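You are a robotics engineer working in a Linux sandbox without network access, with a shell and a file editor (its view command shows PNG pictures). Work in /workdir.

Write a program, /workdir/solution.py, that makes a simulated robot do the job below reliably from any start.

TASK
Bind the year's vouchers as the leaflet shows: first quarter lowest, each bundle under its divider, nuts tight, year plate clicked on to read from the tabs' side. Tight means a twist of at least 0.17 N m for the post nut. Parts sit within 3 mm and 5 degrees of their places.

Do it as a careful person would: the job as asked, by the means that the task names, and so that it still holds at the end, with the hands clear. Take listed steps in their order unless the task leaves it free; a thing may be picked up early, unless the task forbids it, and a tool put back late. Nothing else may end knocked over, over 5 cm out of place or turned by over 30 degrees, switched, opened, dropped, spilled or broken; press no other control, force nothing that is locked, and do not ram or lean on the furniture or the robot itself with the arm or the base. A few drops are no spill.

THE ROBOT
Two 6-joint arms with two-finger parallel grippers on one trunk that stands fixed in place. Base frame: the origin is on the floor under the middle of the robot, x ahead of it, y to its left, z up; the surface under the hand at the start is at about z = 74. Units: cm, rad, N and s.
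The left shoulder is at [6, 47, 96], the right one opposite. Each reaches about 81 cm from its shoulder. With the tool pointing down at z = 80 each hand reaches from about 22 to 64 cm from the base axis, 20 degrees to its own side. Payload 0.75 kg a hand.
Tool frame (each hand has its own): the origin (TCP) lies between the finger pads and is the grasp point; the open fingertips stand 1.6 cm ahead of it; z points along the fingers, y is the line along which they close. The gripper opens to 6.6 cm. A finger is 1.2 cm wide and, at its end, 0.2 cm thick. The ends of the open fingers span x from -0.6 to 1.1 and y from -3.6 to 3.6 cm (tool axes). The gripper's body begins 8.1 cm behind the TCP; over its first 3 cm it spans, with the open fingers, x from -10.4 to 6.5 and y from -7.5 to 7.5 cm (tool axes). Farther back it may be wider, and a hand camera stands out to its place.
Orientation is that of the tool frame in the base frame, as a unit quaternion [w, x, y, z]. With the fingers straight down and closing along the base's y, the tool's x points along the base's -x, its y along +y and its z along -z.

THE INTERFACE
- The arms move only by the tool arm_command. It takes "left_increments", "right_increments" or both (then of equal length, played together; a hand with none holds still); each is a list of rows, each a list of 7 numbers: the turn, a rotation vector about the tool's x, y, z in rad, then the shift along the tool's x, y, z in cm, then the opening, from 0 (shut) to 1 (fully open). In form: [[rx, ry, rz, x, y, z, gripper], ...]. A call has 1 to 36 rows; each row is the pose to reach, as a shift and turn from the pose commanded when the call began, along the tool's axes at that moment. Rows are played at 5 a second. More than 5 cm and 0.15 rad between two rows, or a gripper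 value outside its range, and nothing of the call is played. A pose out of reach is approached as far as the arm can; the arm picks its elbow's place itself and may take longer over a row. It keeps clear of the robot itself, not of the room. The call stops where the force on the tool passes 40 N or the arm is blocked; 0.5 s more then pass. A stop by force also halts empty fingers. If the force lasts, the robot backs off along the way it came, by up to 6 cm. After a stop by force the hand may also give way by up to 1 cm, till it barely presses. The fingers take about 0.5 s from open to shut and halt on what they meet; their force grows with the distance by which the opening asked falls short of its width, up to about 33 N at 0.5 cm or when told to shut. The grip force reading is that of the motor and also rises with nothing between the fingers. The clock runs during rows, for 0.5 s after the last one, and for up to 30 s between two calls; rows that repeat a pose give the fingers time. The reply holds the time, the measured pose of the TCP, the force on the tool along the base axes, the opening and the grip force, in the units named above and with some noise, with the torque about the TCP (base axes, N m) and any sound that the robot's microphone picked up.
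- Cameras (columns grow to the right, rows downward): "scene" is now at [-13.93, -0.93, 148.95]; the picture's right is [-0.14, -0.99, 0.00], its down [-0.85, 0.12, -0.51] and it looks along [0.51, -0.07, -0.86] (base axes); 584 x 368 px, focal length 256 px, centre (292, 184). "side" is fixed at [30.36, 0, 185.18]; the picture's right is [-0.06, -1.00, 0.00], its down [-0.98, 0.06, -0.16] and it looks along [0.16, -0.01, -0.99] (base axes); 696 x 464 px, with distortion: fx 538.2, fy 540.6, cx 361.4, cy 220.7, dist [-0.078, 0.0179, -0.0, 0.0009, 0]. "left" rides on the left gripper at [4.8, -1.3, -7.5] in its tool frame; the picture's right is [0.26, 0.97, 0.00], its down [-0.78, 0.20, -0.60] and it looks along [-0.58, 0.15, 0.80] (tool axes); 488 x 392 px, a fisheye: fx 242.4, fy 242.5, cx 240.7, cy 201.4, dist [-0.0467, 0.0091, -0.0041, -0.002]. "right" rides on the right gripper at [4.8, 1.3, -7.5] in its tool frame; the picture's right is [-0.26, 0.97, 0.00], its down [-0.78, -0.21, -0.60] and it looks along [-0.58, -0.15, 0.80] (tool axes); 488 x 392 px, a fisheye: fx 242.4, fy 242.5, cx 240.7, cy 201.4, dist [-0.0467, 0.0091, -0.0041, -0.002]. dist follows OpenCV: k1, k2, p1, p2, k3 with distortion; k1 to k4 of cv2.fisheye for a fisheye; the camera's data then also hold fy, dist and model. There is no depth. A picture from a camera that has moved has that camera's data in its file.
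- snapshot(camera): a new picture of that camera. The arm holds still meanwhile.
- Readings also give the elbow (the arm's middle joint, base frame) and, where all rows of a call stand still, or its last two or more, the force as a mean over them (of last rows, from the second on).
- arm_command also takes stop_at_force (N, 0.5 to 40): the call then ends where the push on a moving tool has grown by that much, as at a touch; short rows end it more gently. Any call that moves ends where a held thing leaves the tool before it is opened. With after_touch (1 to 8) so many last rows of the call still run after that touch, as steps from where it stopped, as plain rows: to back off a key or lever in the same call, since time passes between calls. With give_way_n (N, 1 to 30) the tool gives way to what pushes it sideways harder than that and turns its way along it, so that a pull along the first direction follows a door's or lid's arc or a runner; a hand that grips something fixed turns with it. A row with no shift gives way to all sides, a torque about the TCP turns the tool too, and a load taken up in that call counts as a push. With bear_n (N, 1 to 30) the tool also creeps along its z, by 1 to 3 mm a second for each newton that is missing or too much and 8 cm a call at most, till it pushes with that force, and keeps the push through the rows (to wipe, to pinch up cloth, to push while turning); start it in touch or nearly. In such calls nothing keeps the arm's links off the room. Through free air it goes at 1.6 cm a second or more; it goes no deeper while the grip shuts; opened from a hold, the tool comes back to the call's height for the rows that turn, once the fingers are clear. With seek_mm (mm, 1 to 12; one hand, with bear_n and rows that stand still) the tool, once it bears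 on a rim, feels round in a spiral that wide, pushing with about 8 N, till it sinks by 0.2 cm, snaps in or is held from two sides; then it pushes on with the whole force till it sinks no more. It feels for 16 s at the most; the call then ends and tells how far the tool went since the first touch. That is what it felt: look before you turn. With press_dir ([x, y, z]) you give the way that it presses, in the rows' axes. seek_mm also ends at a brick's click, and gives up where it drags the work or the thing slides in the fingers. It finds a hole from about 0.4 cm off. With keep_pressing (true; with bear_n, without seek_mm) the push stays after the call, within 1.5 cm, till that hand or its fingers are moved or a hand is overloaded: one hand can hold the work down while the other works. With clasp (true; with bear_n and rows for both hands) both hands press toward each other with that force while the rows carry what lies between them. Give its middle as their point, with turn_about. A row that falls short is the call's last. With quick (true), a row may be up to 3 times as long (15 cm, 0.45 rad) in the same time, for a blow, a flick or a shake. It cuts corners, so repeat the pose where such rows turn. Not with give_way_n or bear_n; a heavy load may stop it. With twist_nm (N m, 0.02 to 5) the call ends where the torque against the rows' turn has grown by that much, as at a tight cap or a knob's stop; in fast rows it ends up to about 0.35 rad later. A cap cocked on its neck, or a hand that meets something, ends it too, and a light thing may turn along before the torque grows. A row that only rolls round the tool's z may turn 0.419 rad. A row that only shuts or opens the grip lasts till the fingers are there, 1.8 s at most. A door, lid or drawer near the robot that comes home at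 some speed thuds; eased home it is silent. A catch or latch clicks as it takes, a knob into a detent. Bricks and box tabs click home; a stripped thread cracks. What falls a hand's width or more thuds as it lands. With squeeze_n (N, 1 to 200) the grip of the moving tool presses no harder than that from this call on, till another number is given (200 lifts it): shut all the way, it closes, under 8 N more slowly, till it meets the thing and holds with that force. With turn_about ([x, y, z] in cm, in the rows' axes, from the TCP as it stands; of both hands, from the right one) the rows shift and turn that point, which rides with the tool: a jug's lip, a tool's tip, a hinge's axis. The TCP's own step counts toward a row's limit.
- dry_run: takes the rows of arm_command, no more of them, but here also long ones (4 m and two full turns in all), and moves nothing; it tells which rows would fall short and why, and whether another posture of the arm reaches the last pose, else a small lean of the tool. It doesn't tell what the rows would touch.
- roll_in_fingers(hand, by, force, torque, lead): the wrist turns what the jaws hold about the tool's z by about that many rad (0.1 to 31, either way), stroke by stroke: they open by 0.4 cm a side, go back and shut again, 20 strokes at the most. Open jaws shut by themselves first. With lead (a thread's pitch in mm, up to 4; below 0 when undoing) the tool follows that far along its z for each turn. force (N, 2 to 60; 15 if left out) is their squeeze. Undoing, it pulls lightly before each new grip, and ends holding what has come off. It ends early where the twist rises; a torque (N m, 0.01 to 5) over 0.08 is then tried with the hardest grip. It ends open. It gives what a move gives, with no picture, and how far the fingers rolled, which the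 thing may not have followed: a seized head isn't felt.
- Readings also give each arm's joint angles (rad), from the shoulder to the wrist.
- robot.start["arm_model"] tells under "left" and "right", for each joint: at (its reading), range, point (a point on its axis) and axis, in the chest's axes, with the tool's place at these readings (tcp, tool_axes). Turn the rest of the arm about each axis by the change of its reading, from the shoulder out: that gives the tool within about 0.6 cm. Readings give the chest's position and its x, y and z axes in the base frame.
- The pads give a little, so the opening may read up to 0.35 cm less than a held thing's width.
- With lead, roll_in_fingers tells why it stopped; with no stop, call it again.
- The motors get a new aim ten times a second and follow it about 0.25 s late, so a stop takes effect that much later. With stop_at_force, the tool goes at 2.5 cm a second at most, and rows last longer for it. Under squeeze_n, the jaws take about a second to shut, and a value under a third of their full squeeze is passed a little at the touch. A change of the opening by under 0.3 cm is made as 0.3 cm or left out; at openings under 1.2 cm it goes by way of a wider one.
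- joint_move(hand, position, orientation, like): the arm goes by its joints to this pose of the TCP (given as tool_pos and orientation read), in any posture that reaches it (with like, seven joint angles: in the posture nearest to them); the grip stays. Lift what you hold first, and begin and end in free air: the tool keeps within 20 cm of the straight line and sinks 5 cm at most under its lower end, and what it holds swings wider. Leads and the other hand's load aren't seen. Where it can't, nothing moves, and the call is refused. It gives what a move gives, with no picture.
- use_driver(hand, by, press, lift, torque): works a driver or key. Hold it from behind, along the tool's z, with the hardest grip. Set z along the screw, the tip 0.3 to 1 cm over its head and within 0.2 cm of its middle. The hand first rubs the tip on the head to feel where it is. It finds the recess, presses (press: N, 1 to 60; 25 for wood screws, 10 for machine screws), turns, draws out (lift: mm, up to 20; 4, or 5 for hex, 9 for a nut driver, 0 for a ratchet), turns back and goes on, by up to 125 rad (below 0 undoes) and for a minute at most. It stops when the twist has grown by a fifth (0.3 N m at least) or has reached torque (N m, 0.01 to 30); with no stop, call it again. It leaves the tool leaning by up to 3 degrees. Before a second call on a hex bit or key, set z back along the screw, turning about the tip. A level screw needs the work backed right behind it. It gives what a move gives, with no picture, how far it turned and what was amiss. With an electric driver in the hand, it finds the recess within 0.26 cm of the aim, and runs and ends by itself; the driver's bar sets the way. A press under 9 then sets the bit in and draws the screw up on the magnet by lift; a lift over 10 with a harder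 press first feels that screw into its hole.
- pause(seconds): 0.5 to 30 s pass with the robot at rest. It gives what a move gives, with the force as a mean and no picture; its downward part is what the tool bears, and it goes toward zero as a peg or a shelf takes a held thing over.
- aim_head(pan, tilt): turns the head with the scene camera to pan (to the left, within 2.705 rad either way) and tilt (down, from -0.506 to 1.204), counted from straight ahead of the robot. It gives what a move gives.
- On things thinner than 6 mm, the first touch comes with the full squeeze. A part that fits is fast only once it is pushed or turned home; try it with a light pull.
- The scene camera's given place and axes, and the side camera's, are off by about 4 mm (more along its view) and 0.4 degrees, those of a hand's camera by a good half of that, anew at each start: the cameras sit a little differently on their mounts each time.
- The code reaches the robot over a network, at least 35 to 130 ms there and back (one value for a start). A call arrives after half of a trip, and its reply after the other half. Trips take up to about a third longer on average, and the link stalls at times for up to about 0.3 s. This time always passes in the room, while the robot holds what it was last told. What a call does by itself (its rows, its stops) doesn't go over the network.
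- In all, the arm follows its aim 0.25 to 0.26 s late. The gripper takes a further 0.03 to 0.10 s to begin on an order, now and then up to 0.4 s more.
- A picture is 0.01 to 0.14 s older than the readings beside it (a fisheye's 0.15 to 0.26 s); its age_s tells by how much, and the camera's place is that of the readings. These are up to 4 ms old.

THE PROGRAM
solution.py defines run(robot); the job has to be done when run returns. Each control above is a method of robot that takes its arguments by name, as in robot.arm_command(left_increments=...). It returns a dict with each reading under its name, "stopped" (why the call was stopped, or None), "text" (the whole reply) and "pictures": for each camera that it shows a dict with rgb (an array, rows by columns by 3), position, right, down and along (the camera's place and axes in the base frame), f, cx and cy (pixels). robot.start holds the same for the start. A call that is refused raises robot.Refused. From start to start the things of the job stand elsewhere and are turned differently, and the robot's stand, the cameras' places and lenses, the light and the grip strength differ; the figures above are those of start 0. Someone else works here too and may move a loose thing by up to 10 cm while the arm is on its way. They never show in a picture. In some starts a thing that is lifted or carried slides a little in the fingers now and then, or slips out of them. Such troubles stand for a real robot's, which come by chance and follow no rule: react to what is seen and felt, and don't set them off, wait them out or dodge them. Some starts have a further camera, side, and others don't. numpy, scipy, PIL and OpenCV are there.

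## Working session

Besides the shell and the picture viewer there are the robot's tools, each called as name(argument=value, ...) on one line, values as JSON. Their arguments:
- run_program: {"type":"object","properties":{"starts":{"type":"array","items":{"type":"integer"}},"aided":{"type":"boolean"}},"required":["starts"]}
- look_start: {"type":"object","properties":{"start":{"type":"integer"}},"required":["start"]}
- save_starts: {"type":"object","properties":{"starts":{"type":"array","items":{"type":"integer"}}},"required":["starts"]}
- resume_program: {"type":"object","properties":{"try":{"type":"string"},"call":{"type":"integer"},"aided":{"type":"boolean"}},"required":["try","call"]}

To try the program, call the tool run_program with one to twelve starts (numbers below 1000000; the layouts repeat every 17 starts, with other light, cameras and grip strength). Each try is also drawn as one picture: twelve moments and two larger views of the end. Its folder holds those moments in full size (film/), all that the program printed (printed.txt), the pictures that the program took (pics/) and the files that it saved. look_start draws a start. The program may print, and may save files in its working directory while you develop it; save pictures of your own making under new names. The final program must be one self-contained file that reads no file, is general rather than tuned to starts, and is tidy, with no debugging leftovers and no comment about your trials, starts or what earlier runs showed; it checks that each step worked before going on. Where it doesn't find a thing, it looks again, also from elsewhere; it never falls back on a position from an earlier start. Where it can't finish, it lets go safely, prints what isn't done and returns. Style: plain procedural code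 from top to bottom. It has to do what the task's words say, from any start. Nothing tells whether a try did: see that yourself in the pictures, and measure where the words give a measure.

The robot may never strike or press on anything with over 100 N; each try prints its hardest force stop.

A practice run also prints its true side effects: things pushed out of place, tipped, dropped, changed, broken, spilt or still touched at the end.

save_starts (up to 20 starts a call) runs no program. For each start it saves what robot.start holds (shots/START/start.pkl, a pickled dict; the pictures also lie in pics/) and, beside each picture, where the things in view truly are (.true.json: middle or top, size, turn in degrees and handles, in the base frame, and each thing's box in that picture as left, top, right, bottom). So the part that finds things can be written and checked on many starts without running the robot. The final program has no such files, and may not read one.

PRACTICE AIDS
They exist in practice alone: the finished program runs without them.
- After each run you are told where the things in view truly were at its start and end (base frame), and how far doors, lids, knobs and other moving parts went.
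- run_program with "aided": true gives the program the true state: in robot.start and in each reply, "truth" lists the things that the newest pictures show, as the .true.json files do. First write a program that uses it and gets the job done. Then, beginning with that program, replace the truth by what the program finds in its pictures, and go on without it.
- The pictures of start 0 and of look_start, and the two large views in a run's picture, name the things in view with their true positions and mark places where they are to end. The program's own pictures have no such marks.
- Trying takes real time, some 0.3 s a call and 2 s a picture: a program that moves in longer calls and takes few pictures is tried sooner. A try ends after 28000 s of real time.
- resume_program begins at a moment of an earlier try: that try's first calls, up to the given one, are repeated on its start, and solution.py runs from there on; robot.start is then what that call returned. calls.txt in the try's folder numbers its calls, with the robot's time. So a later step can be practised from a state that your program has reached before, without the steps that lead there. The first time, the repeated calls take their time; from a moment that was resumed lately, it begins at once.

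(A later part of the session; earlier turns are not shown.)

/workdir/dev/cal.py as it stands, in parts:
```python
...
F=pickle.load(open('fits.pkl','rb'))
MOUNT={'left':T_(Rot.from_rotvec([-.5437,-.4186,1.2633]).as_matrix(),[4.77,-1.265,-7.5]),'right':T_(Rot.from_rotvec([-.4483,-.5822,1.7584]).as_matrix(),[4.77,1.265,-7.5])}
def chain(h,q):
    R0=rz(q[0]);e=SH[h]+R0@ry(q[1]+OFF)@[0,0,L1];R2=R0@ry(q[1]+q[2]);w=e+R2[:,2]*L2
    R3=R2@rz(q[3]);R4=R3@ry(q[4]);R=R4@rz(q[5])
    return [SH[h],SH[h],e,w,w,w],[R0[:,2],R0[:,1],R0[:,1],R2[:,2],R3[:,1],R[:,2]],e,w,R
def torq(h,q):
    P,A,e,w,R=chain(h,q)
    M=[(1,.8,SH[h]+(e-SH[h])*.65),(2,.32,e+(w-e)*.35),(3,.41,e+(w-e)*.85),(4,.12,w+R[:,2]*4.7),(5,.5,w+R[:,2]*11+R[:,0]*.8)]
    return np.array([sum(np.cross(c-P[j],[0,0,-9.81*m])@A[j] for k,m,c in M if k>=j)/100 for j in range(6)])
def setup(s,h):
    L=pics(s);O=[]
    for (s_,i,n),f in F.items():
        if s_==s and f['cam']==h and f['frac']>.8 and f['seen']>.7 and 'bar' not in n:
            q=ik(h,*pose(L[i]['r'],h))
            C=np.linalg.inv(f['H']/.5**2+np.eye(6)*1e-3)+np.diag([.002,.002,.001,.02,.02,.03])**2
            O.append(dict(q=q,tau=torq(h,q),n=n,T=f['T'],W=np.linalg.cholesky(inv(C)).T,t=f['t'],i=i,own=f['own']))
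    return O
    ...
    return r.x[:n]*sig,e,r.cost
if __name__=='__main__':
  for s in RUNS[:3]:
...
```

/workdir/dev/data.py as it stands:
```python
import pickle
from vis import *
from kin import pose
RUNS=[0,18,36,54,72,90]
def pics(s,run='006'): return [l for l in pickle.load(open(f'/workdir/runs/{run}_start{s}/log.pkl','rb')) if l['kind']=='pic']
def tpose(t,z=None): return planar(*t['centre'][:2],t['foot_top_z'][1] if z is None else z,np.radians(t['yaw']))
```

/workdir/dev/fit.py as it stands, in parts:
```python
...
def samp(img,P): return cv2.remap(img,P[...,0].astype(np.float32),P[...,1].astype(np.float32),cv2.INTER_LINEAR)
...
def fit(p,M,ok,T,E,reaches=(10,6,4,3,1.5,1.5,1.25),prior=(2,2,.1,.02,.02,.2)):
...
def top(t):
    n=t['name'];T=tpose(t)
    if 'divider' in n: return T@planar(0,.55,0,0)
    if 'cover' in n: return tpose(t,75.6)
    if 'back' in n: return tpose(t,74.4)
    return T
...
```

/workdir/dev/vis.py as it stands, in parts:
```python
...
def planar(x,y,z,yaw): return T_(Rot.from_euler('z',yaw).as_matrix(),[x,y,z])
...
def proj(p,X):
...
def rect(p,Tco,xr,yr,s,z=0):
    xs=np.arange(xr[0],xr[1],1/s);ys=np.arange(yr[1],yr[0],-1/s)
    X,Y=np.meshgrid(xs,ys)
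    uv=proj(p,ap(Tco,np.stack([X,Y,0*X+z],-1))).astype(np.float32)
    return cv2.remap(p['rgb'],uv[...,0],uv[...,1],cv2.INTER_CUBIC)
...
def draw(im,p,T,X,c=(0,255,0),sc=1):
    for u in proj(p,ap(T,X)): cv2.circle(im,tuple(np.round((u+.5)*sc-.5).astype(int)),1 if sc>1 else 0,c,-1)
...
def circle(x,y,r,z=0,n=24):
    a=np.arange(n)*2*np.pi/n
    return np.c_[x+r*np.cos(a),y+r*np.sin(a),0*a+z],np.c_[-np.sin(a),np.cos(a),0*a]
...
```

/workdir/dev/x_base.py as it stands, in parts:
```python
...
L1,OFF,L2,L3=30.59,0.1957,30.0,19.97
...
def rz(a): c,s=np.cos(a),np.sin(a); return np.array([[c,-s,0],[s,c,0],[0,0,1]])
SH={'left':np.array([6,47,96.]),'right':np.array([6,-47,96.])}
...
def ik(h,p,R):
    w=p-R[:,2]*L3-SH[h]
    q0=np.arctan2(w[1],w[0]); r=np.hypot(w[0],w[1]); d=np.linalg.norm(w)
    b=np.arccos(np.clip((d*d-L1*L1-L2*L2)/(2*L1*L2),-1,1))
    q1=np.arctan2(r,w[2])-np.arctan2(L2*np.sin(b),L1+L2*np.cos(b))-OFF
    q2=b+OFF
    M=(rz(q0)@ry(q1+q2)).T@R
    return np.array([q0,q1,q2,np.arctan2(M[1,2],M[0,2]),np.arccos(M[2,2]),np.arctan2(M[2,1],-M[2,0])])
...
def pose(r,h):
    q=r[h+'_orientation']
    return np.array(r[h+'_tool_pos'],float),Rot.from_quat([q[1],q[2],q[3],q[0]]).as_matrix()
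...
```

```bash
cd /workdir/dev; cat > cal2.py <<'E'
from cal import *
def camJ(h,x,o,pt):
    q=o['q']+x[:6]+x[18:24]*o['tau']
    P,A,e,w,R=chain(h,q)
    C=T_(R,w+R[:,2]*L3)@MOUNT[h]@ex(x[6:12])
    B=T_(np.eye(3),SH[h]);C=B@ex(x[12:18])@inv(B)@C
    tw=lambda a,p:np.r_[a,np.cross(a,pt-p)]
    Jq=np.array([tw(a,p) for a,p in zip(A,P)]).T
    Z=np.zeros(3)
    J=np.c_[Jq,np.array([tw(a,C[:3,3]) for a in C[:3,:3].T]+[np.r_[Z,a] for a in C[:3,:3].T]+[tw(a,SH[h]) for a in np.eye(3)]+[np.r_[Z,a] for a in np.eye(3)]).T,Jq*o['tau']]
    return C,J
def solve(O,h,sig,free=3.):
    names=sorted({o['n'] for o in O});P={o['n']:top(o['t']) for o in O};P0=dict(P)
    n=24;x=np.zeros(n);m=n+4*len(names);off=np.zeros(m)
    pr=1/np.r_[np.maximum(sig,1e-7),np.tile([.04*free,.04*free,.007*free,.03],len(names))]**2
    for it in range(12):
        H=np.diag(pr);g=pr*off;E=[];cost=0
        for o in O:
            Pn=P[o['n']];C,J=camJ(h,x,o,Pn[:3,3]);e=lg(inv(Pn)@C@o['T'])
            A=np.zeros((6,m));A[:,:n]=np.kron(np.eye(2),Pn[:3,:3].T)@J;j=n+4*names.index(o['n'])
            A[3,j]=A[4,j+1]=A[2,j+2]=A[5,j+3]=-1
            r=o['W']@e;A=o['W']@A;w=1/(1+r@r/(12*(1+300*.3**it)));cost+=np.log(1+r@r/12)*12
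            H+=w*A.T@A;g+=w*A.T@r;E.append(np.r_[e[:3]*57.3,e[3:]*10,r@r])
        d=-np.linalg.solve(H,g);off+=d;x=off[:n]
        for j,k in enumerate(names): v=d[n+4*j:n+4*j+4];P[k]=P[k]@planar(v[0],v[1],v[3],v[2])
    return x,np.array(E),cost+pr@off**2,{k:off[n+4*j:n+4*j+4] for j,k in enumerate(names)}
if __name__=='__main__':
  for s in RUNS:
    for h in('left','right'):
        O=setup(s,h);own=[o['own'] for o in O]
        for nm,sig in dict(off=[.06]*6+[.01]*3+[.2]*3+[1e-9]*12,sag=[.06]*6+[.01]*3+[.2]*3+[1e-9]*6+[0,.02,.02,.05,.05,.05],bas=[.06]*6+[.01]*3+[.2]*3+[.01]*3+[.3]*3+[0,.02,.02,.05,.05,.05]).items():
            x,e,c,P=solve(O,h,np.array(sig))
            print(s,h[0],len(O),nm,int(c),(e[:,6]>50).sum(),np.median(abs(e[own,:6]),0)*1.48,*(('q',x[:6]*57.3,'m',x[6:9]*57.3,x[9:12]*10) if nm=='sag' else ()),*(('k',x[19:24]*57.3) if nm=='sag' else ()),*(('b',x[12:15]*57.3,x[15:18]*10) if nm=='bas' else ()))
E
time python3 cal2.py
```

```text
0 l 67 off 989 11 [0.58 0.25 0.08 0.19 0.31 0.49]
0 l 67 sag 982 12 [0.58 0.19 0.07 0.22 0.31 0.43] q [ 0.45  0.32 -0.39 -0.04  1.2  -1.63] m [-0.01  0.43  0.21] [ 0.62 -0.36 -3.93] k [-0.02  0.11 -0.22  0.08 -2.  ]
0 l 67 bas 753 14 [0.27 0.12 0.08 0.19 0.19 0.2 ] b [ 0.19 -0.47  0.  ] [ 4.45 -0.98  0.85]
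0 r 41 off 575 10 [0.64 0.32 0.1  0.19 0.16 0.63]
0 r 41 sag 552 10 [0.48 0.28 0.08 0.23 0.11 0.54] q [-1.4  -0.12  0.04  4.   -0.21  0.1 ] m [-0.35  0.08  0.36] [-3.42  0.8   1.06] k [-0.05  0.07  0.37  0.26 -0.18]
0 r 41 bas 364 4 [0.23 0.19 0.05 0.14 0.18 0.23] b [-0.08  0.88 -0.04] [ 1.06 -3.03 -3.27]
18 l 48 off 384 3 [0.5  0.18 0.1  0.19 0.13 0.15]
18 l 48 sag 360 3 [0.44 0.13 0.09 0.21 0.16 0.23] q [-0.64  0.46 -0.26  1.59  0.07 -6.62] m [-0.28  0.26  0.12] [-1.79  0.44 -4.97] k [-0.03 -0.06  0.11 -0.07 -0.88]
18 l 48 bas 342 3 [0.48 0.14 0.09 0.21 0.11 0.19] b [ 0.25  0.25 -0.01] [-1.05 -1.25  0.88]
18 r 20 off 401 4 [0.54 0.42 0.12 1.01 0.52 0.51]
18 r 20 sag 382 5 [0.35 0.33 0.14 1.12 0.46 0.69] q [-0.26 -1.62  0.34  2.14 -2.48  0.93] m [-0.04  0.14  0.07] [ 0.84 -1.43 -4.15] k [0.1  0.18 1.02 0.08 0.55]
18 r 20 bas 157 2 [0.25 0.45 0.11 0.31 0.21 0.33] b [ 0.41  0.33 -0.02] [-7.46 -2.63 -1.18]
36 l 57 off 901 11 [0.31 0.31 0.12 0.39 0.25 0.47]
36 l 57 sag 802 7 [0.41 0.19 0.07 0.32 0.29 0.34] q [ 1.43  1.07 -0.51 -2.57  2.81  1.36] m [-0.    0.13 -0.09] [2.7  1.78 0.38] k [-0.05 -0.12 -1.22 -0.87  1.74]
36 l 57 bas 616 8 [0.42 0.16 0.09 0.19 0.17 0.31] b [0.04 0.04 0.03] [ 8.44  1.46 -2.34]
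36 r 26 off 148 2 [0.33 0.17 0.06 0.25 0.17 0.3 ]
36 r 26 sag 138 2 [0.33 0.12 0.06 0.22 0.13 0.29] q [ 0.09  0.39 -0.46 -0.29  0.46 -0.28] m [-0.14 -0.05  0.08] [-1.39  0.35 -0.18] k [-0.05  0.07 -0.27 -0.13 -0.42]
36 r 26 bas 132 2 [0.31 0.13 0.07 0.22 0.08 0.26] b [-0.18  0.34  0.  ] [ 0.96 -0.02 -1.1 ]
54 l 47 off 463 4 [0.45 0.28 0.06 0.24 0.21 0.27]
54 l 47 sag 450 4 [0.43 0.32 0.07 0.18 0.2  0.29] q [-1.17  0.77 -0.55  3.9   0.92 -0.13] m [-0.24  0.28  0.23] [-0.23  1.82 -0.26] k [-0.04  0.02 -0.09 -0.23  0.96]
54 l 47 bas 345 3 [0.4  0.2  0.05 0.17 0.18 0.17] b [ 0.61  0.33 -0.03] [ 1.91 -4.43  0.34]
54 r 48 off 522 14 [0.42 0.36 0.09 0.2  0.25 0.21]
54 r 48 sag 514 13 [0.48 0.36 0.11 0.22 0.27 0.23] q [-0.02  0.1   0.06 -0.03 -0.2  -4.96] m [-0.03  0.12  0.04] [-1.46  1.08  0.89] k [-0.01 -0.01 -0.43 -0.45  0.01]
54 r 48 bas 495 6 [0.52 0.3  0.08 0.19 0.26 0.34] b [-0.03  0.21  0.  ] [ 0.59 -0.91 -3.81]
72 l 63 off 779 11 [0.36 0.23 0.12 0.23 0.28 0.37]
72 l 63 sag 729 10 [0.35 0.23 0.08 0.21 0.23 0.31] q [-0.01  0.57 -0.38 -0.43 -0.41  2.77] m [-0.36  0.07  0.27] [-1.35  3.23  0.67] k [-0.04 -0.04  0.18 -0.15  2.21]
72 l 63 bas 572 8 [0.31 0.2  0.06 0.22 0.2  0.26] b [0.23 0.74 0.  ] [-2.79 -0.26 -1.42]
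72 r 18 off 204 3 [0.18 0.5  0.13 0.07 0.22 0.25]
72 r 18 sag 193 3 [0.23 0.41 0.09 0.12 0.28 0.2 ] q [ 1.04 -0.44  0.3  -1.77 -1.8  -1.2 ] m [ 0.05  0.02 -0.03] [ 0.06 -2.29  1.91] k [ 0.05 -0.02  0.87  0.53 -0.31]
72 r 18 bas 146 3 [0.22 0.26 0.04 0.1  0.09 0.3 ] b [-0.1  -0.24  0.02] [-6.46 -0.2  -2.38]
90 l 51 off 555 8 [0.48 0.19 0.09 0.24 0.13 0.39]
90 l 51 sag 546 8 [0.47 0.2  0.08 0.22 0.15 0.37] q [-1.34  0.83 -1.05  3.96  0.61 -2.83] m [-0.43  0.07  0.01] [-0.67  1.05 -0.1 ] k [-0.03  0.12 -0.12 -0.08 -0.07]
90 l 51 bas 401 7 [0.28 0.1  0.06 0.18 0.09 0.28] b [ 0.62  0.09 -0.03] [ 0.54 -3.7  -0.04]
90 r 29 off 207 2 [0.33 0.2  0.07 0.17 0.15 0.2 ]
90 r 29 sag 198 2 [0.3  0.19 0.07 0.17 0.13 0.23] q [-1.07 -0.48  0.63  2.98  0.07 -2.04] m [-0.31  0.27  0.15] [-0.28  2.55  0.35] k [ 0.03 -0.14 -0.12 -0.06 -0.43]
90 r 29 bas 151 2 [0.26 0.15 0.05 0.12 0.1  0.13] b [ 0.27  0.09 -0.03] [ 0.65 -2.42 -1.62]
real	0m8.902s
user	0m8.901s
sys	0m0.204s
```

```bash
cd /workdir/dev; cat > cal3.py <<'E'
from cal import *
N=39
def camJ(h,x,o,pt):
    q0=o['q']-[0,.8,1.,0,1.3,0]
    q=o['q']+x[:6]+x[18:24]*o['tau']+x[24:30]*q0
    P,A,e,w,R=chain(h,q)
    R0=rz(q[0]);U=np.array([(e-SH[h])/L1,(w-e)/L2,R[:,2],R0[:,1],R0[:,0]])
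    C=T_(R,w+R[:,2]*L3+x[30:35]@U)@MOUNT[h]@ex(x[6:12])
    B=T_(np.eye(3),SH[h]);C=B@ex(x[12:18])@inv(B)@C
    tw=lambda a,p:np.r_[a,np.cross(a,pt-p)]
    Jq=np.array([tw(a,p) for a,p in zip(A,P)]).T
    Z=np.zeros(3)
    TW=np.array([tw(R0[:,0],SH[h]),tw((e-SH[h])/L1,e),tw(np.cross(A[2],A[3]),e),tw(np.cross(A[4],A[5]),w)]).T
    d=TW@x[35:39];C=T_(np.eye(3),pt)@ex(d)@T_(np.eye(3),-pt)@C
    J=np.c_[Jq,np.array([tw(a,C[:3,3]) for a in C[:3,:3].T]+[np.r_[Z,a] for a in C[:3,:3].T]+[tw(a,SH[h]) for a in np.eye(3)]+[np.r_[Z,a] for a in np.eye(3)]).T,Jq*o['tau'],Jq*q0,np.c_[0*U,U].T,TW]
    return C,J
def solve(O,h,sig,free=1.5):
    names=sorted({o['n'] for o in O});P={o['n']:top(o['t']) for o in O};P0=dict(P)
    n=N;x=np.zeros(n);m=n+4*len(names);off=np.zeros(m)
    pr=1/np.r_[np.maximum(sig,1e-7),np.tile([.04*free,.04*free,.007*free,.04],len(names))]**2
    for it in range(9):
        H=np.diag(pr);g=pr*off;E=[];cost=0
        for o in O:
            Pn=P[o['n']];C,J=camJ(h,x,o,Pn[:3,3]);e=lg(inv(Pn)@C@o['T'])
            A=np.zeros((6,m));A[:,:n]=np.kron(np.eye(2),Pn[:3,:3].T)@J;j=n+4*names.index(o['n'])
            A[3,j]=A[4,j+1]=A[2,j+2]=A[5,j+3]=-1
            r=o['W']@e;A=o['W']@A;w=1/(1+r@r/(12*(1+300*.2**it)));cost+=np.log(1+r@r/12)*12
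            H+=w*A.T@A;g+=w*A.T@r;E.append(np.r_[e[:3]*57.3,e[3:]*10,r@r])
        d=-np.linalg.solve(H,g);off+=d;x=off[:n]
        for j,k in enumerate(names): v=d[n+4*j:n+4*j+4];P[k]=P[k]@planar(v[0],v[1],v[3],v[2])
    return x,np.array(E),cost+pr@off**2+np.linalg.slogdet(H)[1]-np.log(pr).sum(),{k:off[n+4*j:n+4*j+4] for j,k in enumerate(names)}
G=dict(sag=(18,[0,.005,.005,.01,.01,.01]),br=(12,[.008]*3),bt=(15,[.4]*3),gain=(24,[.01]*6),ll=(30,[.3]*5),tw=(35,[.005]*4))
OO={(s,h):setup(s,h) for s in RUNS for h in('left','right')}
for combo in ('','sag','br','bt','br bt','gain','ll','tw','br bt sag','br bt ll','br bt gain','br bt tw','br bt sag gain ll tw'):
    sig=np.zeros(N);sig[:12]=[.06]*6+[.006]*3+[.25]*3
    for k in combo.split(): sig[G[k][0]:G[k][0]+len(G[k][1])]=G[k][1]
    R=[solve(O,h,sig) for (s,h),O in OO.items()]
    print(combo.ljust(22),int(sum(r[2] for r in R)),np.median(abs(np.vstack([r[1][[o['own'] for o in O],:6] for r,O in zip(R,OO.values())])),0)*1.48)
X=np.array([r[0] for r in R]);np.set_printoptions(precision=3);print(X.mean(0));print(X.std(0))
import collections
Z=collections.defaultdict(list)
for r in R:
    for k,v in r[3].items(): Z[k].append(v[3])
print({k[:9]:round(np.mean(v),3) for k,v in Z.items()})
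Z=collections.defaultdict(list)
for r,O in zip(R,OO.values()):
    for e,o in zip(r[1],O): Z[o['n'].split()[-1],o['own']].append(np.abs(e))
np.set_printoptions(precision=2)
for k,v in sorted(Z.items()): print(k,len(v),np.percentile(v,50,0),np.percentile(v,90,0))
E
time python3 cal3.py
```

```text
                       8800 [0.49 0.29 0.09 0.25 0.22 0.29]
sag                    8630 [0.44 0.25 0.08 0.23 0.21 0.29]
br                     8049 [0.39 0.22 0.08 0.24 0.19 0.25]
bt                     7569 [0.43 0.24 0.08 0.21 0.18 0.27]
br bt                  7011 [0.31 0.17 0.08 0.19 0.18 0.23]
gain                   8351 [0.44 0.25 0.08 0.19 0.19 0.31]
ll                     7978 [0.4  0.22 0.09 0.2  0.19 0.27]
tw                     8758 [0.42 0.25 0.09 0.23 0.22 0.3 ]
br bt sag              7077 [0.3  0.17 0.08 0.18 0.16 0.23]
br bt ll               6969 [0.3  0.16 0.08 0.18 0.17 0.22]
br bt gain             7158 [0.3  0.16 0.07 0.18 0.16 0.23]
br bt tw               7121 [0.33 0.17 0.07 0.19 0.18 0.23]
br bt sag gain ll tw   7327 [0.31 0.15 0.07 0.18 0.16 0.22]
[-0.007 -0.003 -0.002  0.019  0.004 -0.022 -0.004  0.002  0.002 -0.041  0.055 -0.051  0.001  0.001 -0.    -0.082 -0.037 -0.166  0.     0.    -0.001 -0.002 -0.004  0.     0.    -0.001  0.001  0.002  0.001  0.     0.065
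  0.01  -0.11   0.075 -0.001 -0.     0.    -0.     0.   ]
[0.012 0.014 0.009 0.038 0.021 0.045 0.003 0.002 0.001 0.154 0.149 0.158 0.003 0.008 0.    0.38  0.177 0.121 0.    0.001 0.001 0.004 0.005 0.001 0.002 0.003 0.004 0.002 0.002 0.    0.136 0.097 0.1   0.087 0.138 0.001
 0.001 0.001 0.001]
{'binder ba': np.float64(0.0), 'binder co': np.float64(-0.003), 'blue vouc': np.float64(-0.018), 'first qua': np.float64(-0.001), 'fourth qu': np.float64(0.033), 'green vou': np.float64(-0.003), 'second qu': np.float64(0.012), 'third qua': np.float64(-0.006), 'yellow vo': np.float64(-0.002), 'red vouch': np.float64(-0.006)}
('back', False) 25 [ 0.52  0.29  0.18  0.36  0.66  0.81 10.64] [  2.8    1.15   1.04   7.01   8.52   5.8  590.28]
('back', True) 63 [0.38 0.11 0.06 0.16 0.09 0.19 3.83] [ 0.71  0.47  0.17  0.65  0.31  0.56 10.1 ]
('bundle', False) 83 [0.22 0.16 0.11 0.29 0.41 0.44 3.7 ] [ 0.58  0.78  0.46  1.24  1.26  1.8  14.06]
('bundle', True) 70 [0.15 0.1  0.04 0.1  0.11 0.11 1.95] [0.4  0.26 0.11 0.27 0.27 0.27 4.33]
('cover', False) 24 [0.23 0.12 0.08 0.22 0.22 0.28 3.5 ] [  1.14   2.06   0.67   1.48   1.06   1.58 462.2 ]
('cover', True) 20 [0.12 0.08 0.05 0.11 0.18 0.14 2.15] [0.26 0.16 0.07 0.21 0.28 0.28 4.26]
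('divider', False) 123 [ 0.94  0.29  0.13  0.33  0.44  0.57 24.66] [ 1.59  0.6   0.51  1.74  1.31  1.71 66.3 ]
('divider', True) 107 [0.22 0.11 0.04 0.11 0.1  0.16 2.71] [ 0.8   0.32  0.14  0.27  0.3   0.42 22.67]
real	0m37.784s
user	0m37.773s
sys	0m0.208s
```

```bash
cd /workdir/dev
cat > a10.py <<'E'
from cal import *
ims=[]
for s in (0,54):
  for h in('left','right'):
    L=[l for l in pics(s) if l['cam']==h and l['tag']=='grip']
    for l in (L[4],L[1],L[3]):
        p=l['pic'];g=l['r'][h+'_finger_gap'];print(s,h,g)
        im=cv2.resize(p['rgb'],None,fx=2,fy=2,interpolation=cv2.INTER_CUBIC)
        im=(255*(im/255.)**.6).astype(np.uint8)
        for sg in(1,-1): draw(im,p,inv(MOUNT[h]),[[x,sg*g/2,z] for x in(-.6,.6) for z in (1.6,0)]+[[0,0,1.6]],sc=2)
        ims.append(im[::-1,::-1][270:570,250:730])
sv('a',ims,3)
E
python3 a10.py
```

```text
0 left 6.59
0 left 3.31
0 left 0.0
0 right 6.59
0 right 3.31
0 right 0.0
54 left 6.6
54 left 3.29
54 left 0.0
54 right 6.58
54 right 3.29
54 right 0.0
```

View /workdir/pics/a.png

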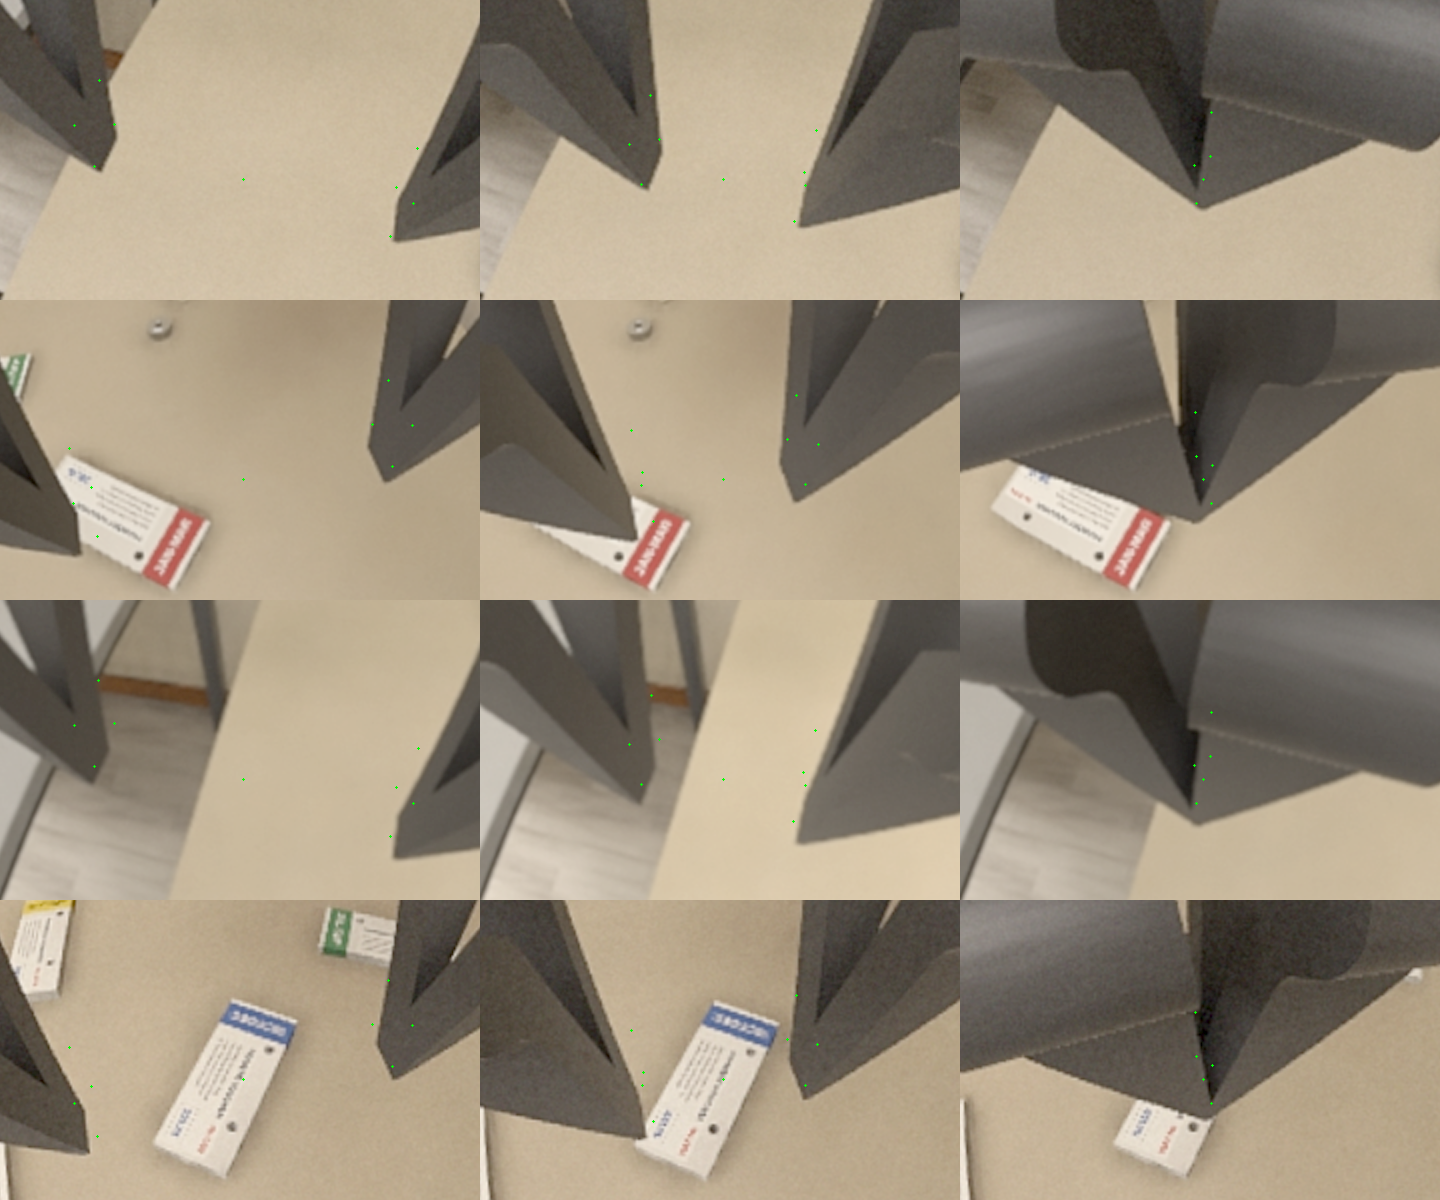

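```bash
cd /workdir/dev; cat > fing.py <<'E'
from cal import *
def model(g,v):
    xa,xb,k1,k2,ky,dy,dt,k3=v
    X=[];D=[];Nn=[]
    for s in(1,-1):
        y=s*(g/2+dy)
        A=np.array([xa,y,1.6]);B=np.array([xb,y,1.6]);B2=B+[0,s*dt,0]
        for a,d,ts,n in((A,np.array([-k1,s*k3,-1]),np.arange(.3,2.6,.15),[-1,-s,0]),(A,B-A,np.arange(.25,.8,.08),[0,-s,0]),(B2,np.array([k2,s*ky,-1]),np.arange(.2,1.6,.1),[1,0,0])):
            for t in ts: X.append(a+d*t);D.append(d);Nn.append(n)
    return np.array(X),np.array(D),np.array(Nn,float)
def meas(p,T,X,D,Nn,reach):
    u=proj(p,ap(T,X));t=proj(p,ap(T,X+D*.01))-u;t/=np.linalg.norm(t,axis=1)[:,None]
    n=np.c_[-t[:,1],t[:,0]];n*=np.sign(((proj(p,ap(T,X+Nn*.01))-u)*n).sum(1))[:,None]
    s=np.arange(-reach-2,reach+2.01,.25);P=u[:,None]+n[:,None]*s[None,:,None]
    v=sum(samp(p['rgb'].mean(2).astype(np.float32),P+t[:,None]*k) for k in(-1,0,1))/3
    g=gaussian_filter1d(v,2.5,axis=1,order=1)*4
    k=np.argmax(g[:,8:-8],1)+8;i=np.arange(len(X));a,b,c=g[i,k-1],g[i,k],g[i,k+1]
    d=s[k]+.25*np.clip(.5*(a-c)/np.minimum(a-2*b+c,-1e-9),-1,1)
    return u+n*d[:,None],n,b>8
Cs=[]
for s in RUNS:
    for h in('left','right'):
        L=[l for l in pics(s) if l['cam']==h and(l['tag']=='survey' or l['tag']=='grip' and l['r'][h+'_finger_gap']>2.5)]
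        Cs.append((s,h,[(l['pic'],l['r'][h+'_finger_gap']) for l in L]))
v=np.array([-.6,.6,.2,.3,.4,0,.1,0]);m=np.zeros((len(Cs),6));sg=np.array([.003]*3+[.17]*3)
for reach in(12,8,5,3,2,1.5):
    Z=[[meas(p,inv(MOUNT[h]@ex(m[j])),*model(g,v),reach) for p,g in L] for j,(s,h,L) in enumerate(Cs)]
    def f(y,raw=False):
        v=y[:8];m=y[8:].reshape(-1,6)*sg;r=[]
        for j,(s,h,L) in enumerate(Cs):
            T=inv(MOUNT[h]@ex(m[j]))
            for (p,g),(u,n,ok) in zip(L,Z[j]): r.append(((proj(p,ap(T,model(g,v)[0]))-u)*n).sum(1)[ok])
        r=np.hstack(r)
        if raw: return r
        c=max(.3,reach/4);return np.r_[np.sign(r)*c*np.sqrt(np.log1p((r/c)**2)),y[8:]*.5]
    r=least_squares(f,np.r_[v,(m/sg).ravel()],max_nfev=4);v=r.x[:8];m=r.x[8:].reshape(-1,6)*sg
    print(reach,np.round(v,3).tolist(),np.median(abs(f(r.x,True)))*1.48)
import cal2
for j,(s,h,L) in enumerate(Cs):
    x=cal2.solve(setup(s,h),h,np.array([.06]*6+[.003]*3+[.25]*3+[.008]*3+[.4]*3+[0]*6))[0]
    print(s,h,m[j,:3]*57.3,MOUNT[h][:3,:3]@m[j,3:]*10,x[6:9]*57.3,MOUNT[h][:3,:3]@x[9:12]*10)
E
time python3 fing.py
```

```text
12 [-0.109, 0.89, 0.36, 0.188, 0.539, 0.021, 0.264, 0.091] 0.5712389185909312
8 [-0.088, 0.894, 0.354, 0.206, 0.413, -0.002, 0.185, 0.096] 0.14826057144451124
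5 [-0.087, 0.881, 0.353, 0.213, 0.398, -0.002, 0.238, 0.096] 0.13894809744520484
3 [-0.087, 0.883, 0.353, 0.211, 0.401, -0.002, 0.235, 0.096] 0.13264154366200645
2 [-0.087, 0.884, 0.353, 0.21, 0.405, -0.002, 0.231, 0.096] 0.13173855382306512
1.5 [-0.086, 0.884, 0.353, 0.21, 0.405, -0.003, 0.231, 0.095] 0.13167930647287854
0 left [0.1  0.25 0.14] [ 2.85  0.61 -2.39] [-0.01  0.24  0.16] [ 2.89  0.47 -2.32]
0 right [-0.14  0.03  0.16] [-0.1 -3.8 -0. ] [-0.48  0.2   0.13] [ 0.12 -3.63  0.17]
18 left [-0.03  0.18  0.12] [ 2.01 -1.8  -3.84] [-0.3   0.18  0.14] [ 2.15 -2.16 -3.73]
18 right [ 0.09 -0.05  0.1 ] [ 3.66  1.72 -3.2 ] [-0.11  0.07  0.04] [ 3.54  1.93 -4.17]
36 left [ 0.1   0.11 -0.07] [-0.5   3.22  2.21] [-0.11  0.   -0.04] [-0.5   3.17  1.31]
36 right [-0.02 -0.13  0.18] [ 0.35 -1.82 -0.05] [-0.15 -0.01  0.  ] [ 0.35 -1.45  0.22]
54 left [-0.04  0.13  0.07] [-1.39  0.97 -0.61] [-0.26  0.23  0.17] [-1.16  0.4  -0.63]
54 right [ 0.03 -0.05  0.17] [-0.78 -1.85  0.92] [-0.04  0.08  0.05] [-0.88 -1.66  1.02]
72 left [-0.04  0.29 -0.02] [-3.5  -0.47  0.  ] [-0.41  0.16  0.15] [-3.1  -0.6  -0.64]
72 right [0.09 0.08 0.09] [ 0.56 -0.16  2.57] [0.08 0.07 0.04] [0.31 0.04 1.44]
90 left [-0.17 -0.08  0.17] [-0.96  0.13  0.01] [-0.42  0.04  0.02] [-0.91 -0.35  0.18]
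90 right [-0.16 -0.09  0.28] [-2.19 -0.35 -1.28] [-0.26  0.17  0.12] [-2.38 -0.56 -1.15]
real	0m36.297s
user	0m39.554s
sys	0m0.260s
```

```bash
cd /workdir/dev
cat > a11.py <<'E'
from cal import *
ims=[]
col=[(255,0,0),(0,160,0),(0,0,255),(200,150,0),(200,0,200),(0,170,170)]
P=[np.full((300,420,3),255,np.uint8) for _ in range(6)]
A=[[] for _ in range(6)]
for si,s in enumerate(RUNS):
    L=[l for l in pickle.load(open(f'/workdir/runs/006_start{s}/log.pkl','rb')) if l['kind']=='move']
    for h in('left','right'):
        M=[l for l in L if l['h']==h]
        for a,b,c in zip(M,M[1:],M[2:]+[None]):
            if b['r']['stopped'] or abs(b['p'][2]-87)<.01 or np.allclose(a['p'][2],87)==False and b['p'][2]<87: continue
            qa=ik(h,*pose(a['r'],h));qb=ik(h,*pose(b['r'],h));qc=ik(h,b['p'],b['R']);t=torq(h,qb)
            for j in range(6):
                if abs(qb[j]-qa[j])>.04:
                    x=t[j] if j in(1,2,3,4) else torq(h,qb)[1]
                    rng={0:(0,10),1:(0,10),2:(0,5),3:(-.4,.4),4:(-.6,.3),5:(0,10)}[j]
                    e=(qc-qb)[j]*1e3;A[j].append((si*2+(h=='left'),x,np.sign(qb[j]-qa[j]),e))
                    cv2.circle(P[j],(int((x-rng[0])/(rng[1]-rng[0])*420),int(150-e*3.5)),3,col[si],-1 if qb[j]>qa[j] else 1)
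for p in P:
    for e in range(-40,41,10): p[150-int(e*3.5),::(1 if e==0 else 6)]=0
sv('a',P,3)
for j in range(6):
    a=np.array(A[j])
    for d in(1,-1):
        b=a[a[:,2]==d];c=np.polyfit(b[:,1],b[:,3],1);r=b[:,3]-np.polyval(c,b[:,1])
        m=np.array([r[b[:,0]==k].mean() if (b[:,0]==k).any() else 0 for k in range(12)])
        print(j,d,len(b),c,r.std().round(2),(r-m[b[:,0].astype(int)]).std().round(2),m.round(1))
E
python3 a11.py
```

```text
0 1 35 [ 0.45 -1.6 ] 4.19 3.65 [-1.  -1.2  1.4  4.9  0.3  2.   0.4 -0.6 -0.8 -2.5  1.  -3.2]
0 -1 36 [-0.42  2.23] 4.97 4.46 [-1.2 -3.2  2.7  1.   4.  -2.5  0.2 -1.2  2.7  0.6 -0.9 -1.9]
1 1 177 [-1.97 17.79] 4.59 4.28 [-2.8  1.9  1.5  0.6  2.1  1.2 -1.9  0.8  0.3 -2.3 -0.5 -0.5]
1 -1 33 [-3.45  2.25] 4.51 3.79 [-3.  -0.1  0.5 -0.   5.6  2.3 -3.3 -0.2  3.7 -2.4 -1.2 -1.2]
2 1 141 [ 10.5  -22.25] 9.91 9.18 [ 0.7 -0.4 -0.7 -1.5 -4.5 -3.8  0.2 -5.2  0.1 11.   2.1  2.9]
2 -1 48 [ 11.99 -41.62] 5.09 3.99 [ 4.3  5.5 -2.1  1.2 -0.1 -2.3 -0.1  2.8 -5.4  0.5  0.2 -4.6]
3 1 39 [-1.53  2.09] 10.35 6.71 [ -9.1   1.4 -11.9  -3.2   1.2   6.7  -3.3  13.4 -13.6   8.3  -2.7   9.3]
3 -1 42 [28.28 -8.14] 10.46 6.16 [ -4.8  11.9  -3.5   1.8  -8.5  11.    0.3  10.3 -12.6   8.5  -5.    5.7]
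4 1 22 [750.67  35.89] 4.33 2.52 [ 0.7 -5.1  1.9 -3.   6.5  2.4  2.3 -3.2 -2.4 -3.3 -1.5  6.3]
4 -1 317 [-17.25  -6.34] 5.64 5.36 [-1.8 -0.   1.4  0.1  2.8  0.7 -1.7  2.9  1.8 -2.9 -0.8 -0.4]
5 1 63 [ 0.78 -0.07] 7.7 6.11 [ 1.9 -4.7  1.8  2.4  6.3 -3.5  0.2 -6.4  5.8 -7.2  5.7 -5.5]
5 -1 67 [-1.29  6.32] 7.43 5.88 [ 3.2 -2.7  3.   2.2  4.7 -4.1  5.  -5.6 10.1 -4.4 -2.5 -5.2]
```

View /workdir/pics/a.png

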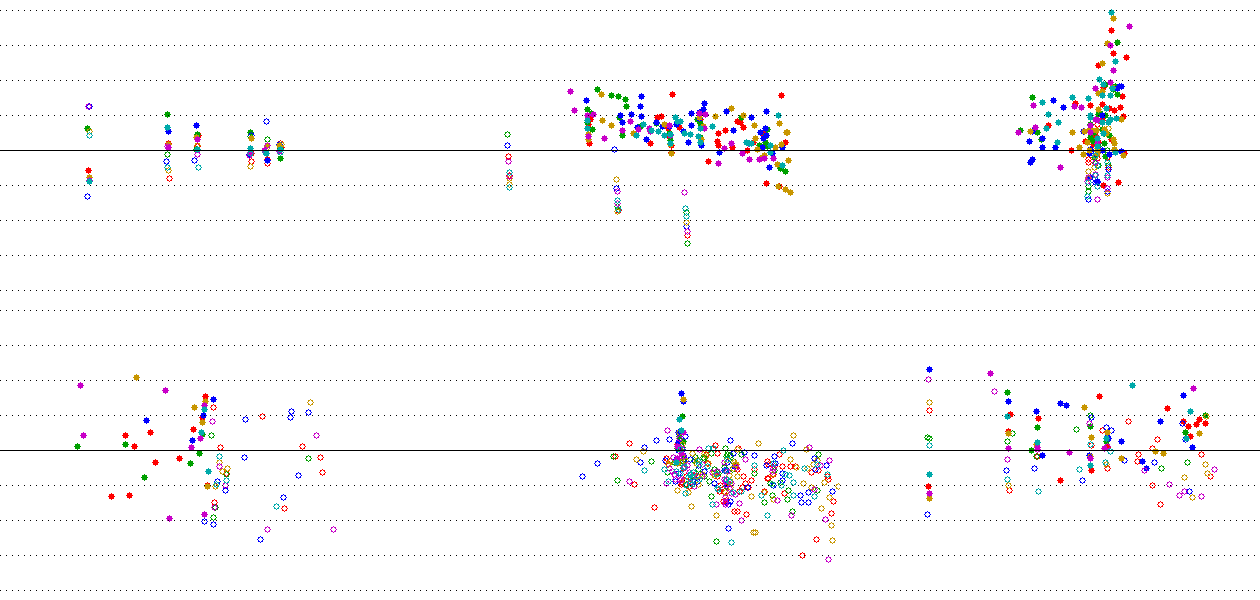

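```bash
cd /workdir/dev; cat > a12.py <<'E'
from cal import *
import cal2
ims=[];im2=[]
for s in RUNS:
    L=pics(s)
    seen={}
    for i,l in enumerate(L):
        for t in l['truth']:
            if 'nut' in t['name']: continue
            if t['name'] in seen and np.hypot(*(np.array(t['centre'])-seen[t['name']])[:2])>.15: print(s,i,l['tag'],l.get('thing',{}).get('name'),'moved',t['name'],seen[t['name']],t['centre'])
            seen[t['name']]=t['centre']
    k=0
    for (s_,i,n),f in F.items():
        if s_==s and 'back' in n and f['own'] and f['frac']>.9 and k<2:
            k+=1;p=L[i]['pic'];eye=inv(f['T'])[:3,3]
            for x in(-3.5,3.5):
                d=eye-[x,1.8,0];d[2]=0;d/=np.linalg.norm(d)
                Pl=T_(np.c_[np.cross([0,0,1],d),[0,0,1],d],[x,1.8,0])
                im=rect(p,f['T']@Pl,(-.7,.7),(-.5,9),40)
                im[48,:8]=255;im[-20,:8]=255;im[:5,[18,38]]=255
                ims.append(im)
    h='right';O=setup(s,h);x=cal2.solve(O,h,np.array([.06]*6+[.003]*3+[.25]*3+[.008]*3+[.4]*3+[0]*6),1)[0]
    for l in L:
        if l['tag']=='obj' and l['cam']==h and l['thing']['size'][0]<5:
            q=ik(h,*pose(l['r'],h));C=cal2.camJ(h,x,dict(q=q,tau=q*0),np.zeros(3))[0]
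            im2.append(rect(l['pic'],inv(C)@tpose(l['thing']),(-2.8,2.8),(-2.2,2.2),30))
sv('a',ims);sv('b',im2,8)
E
python3 a12.py
```

```text
(no output)
```

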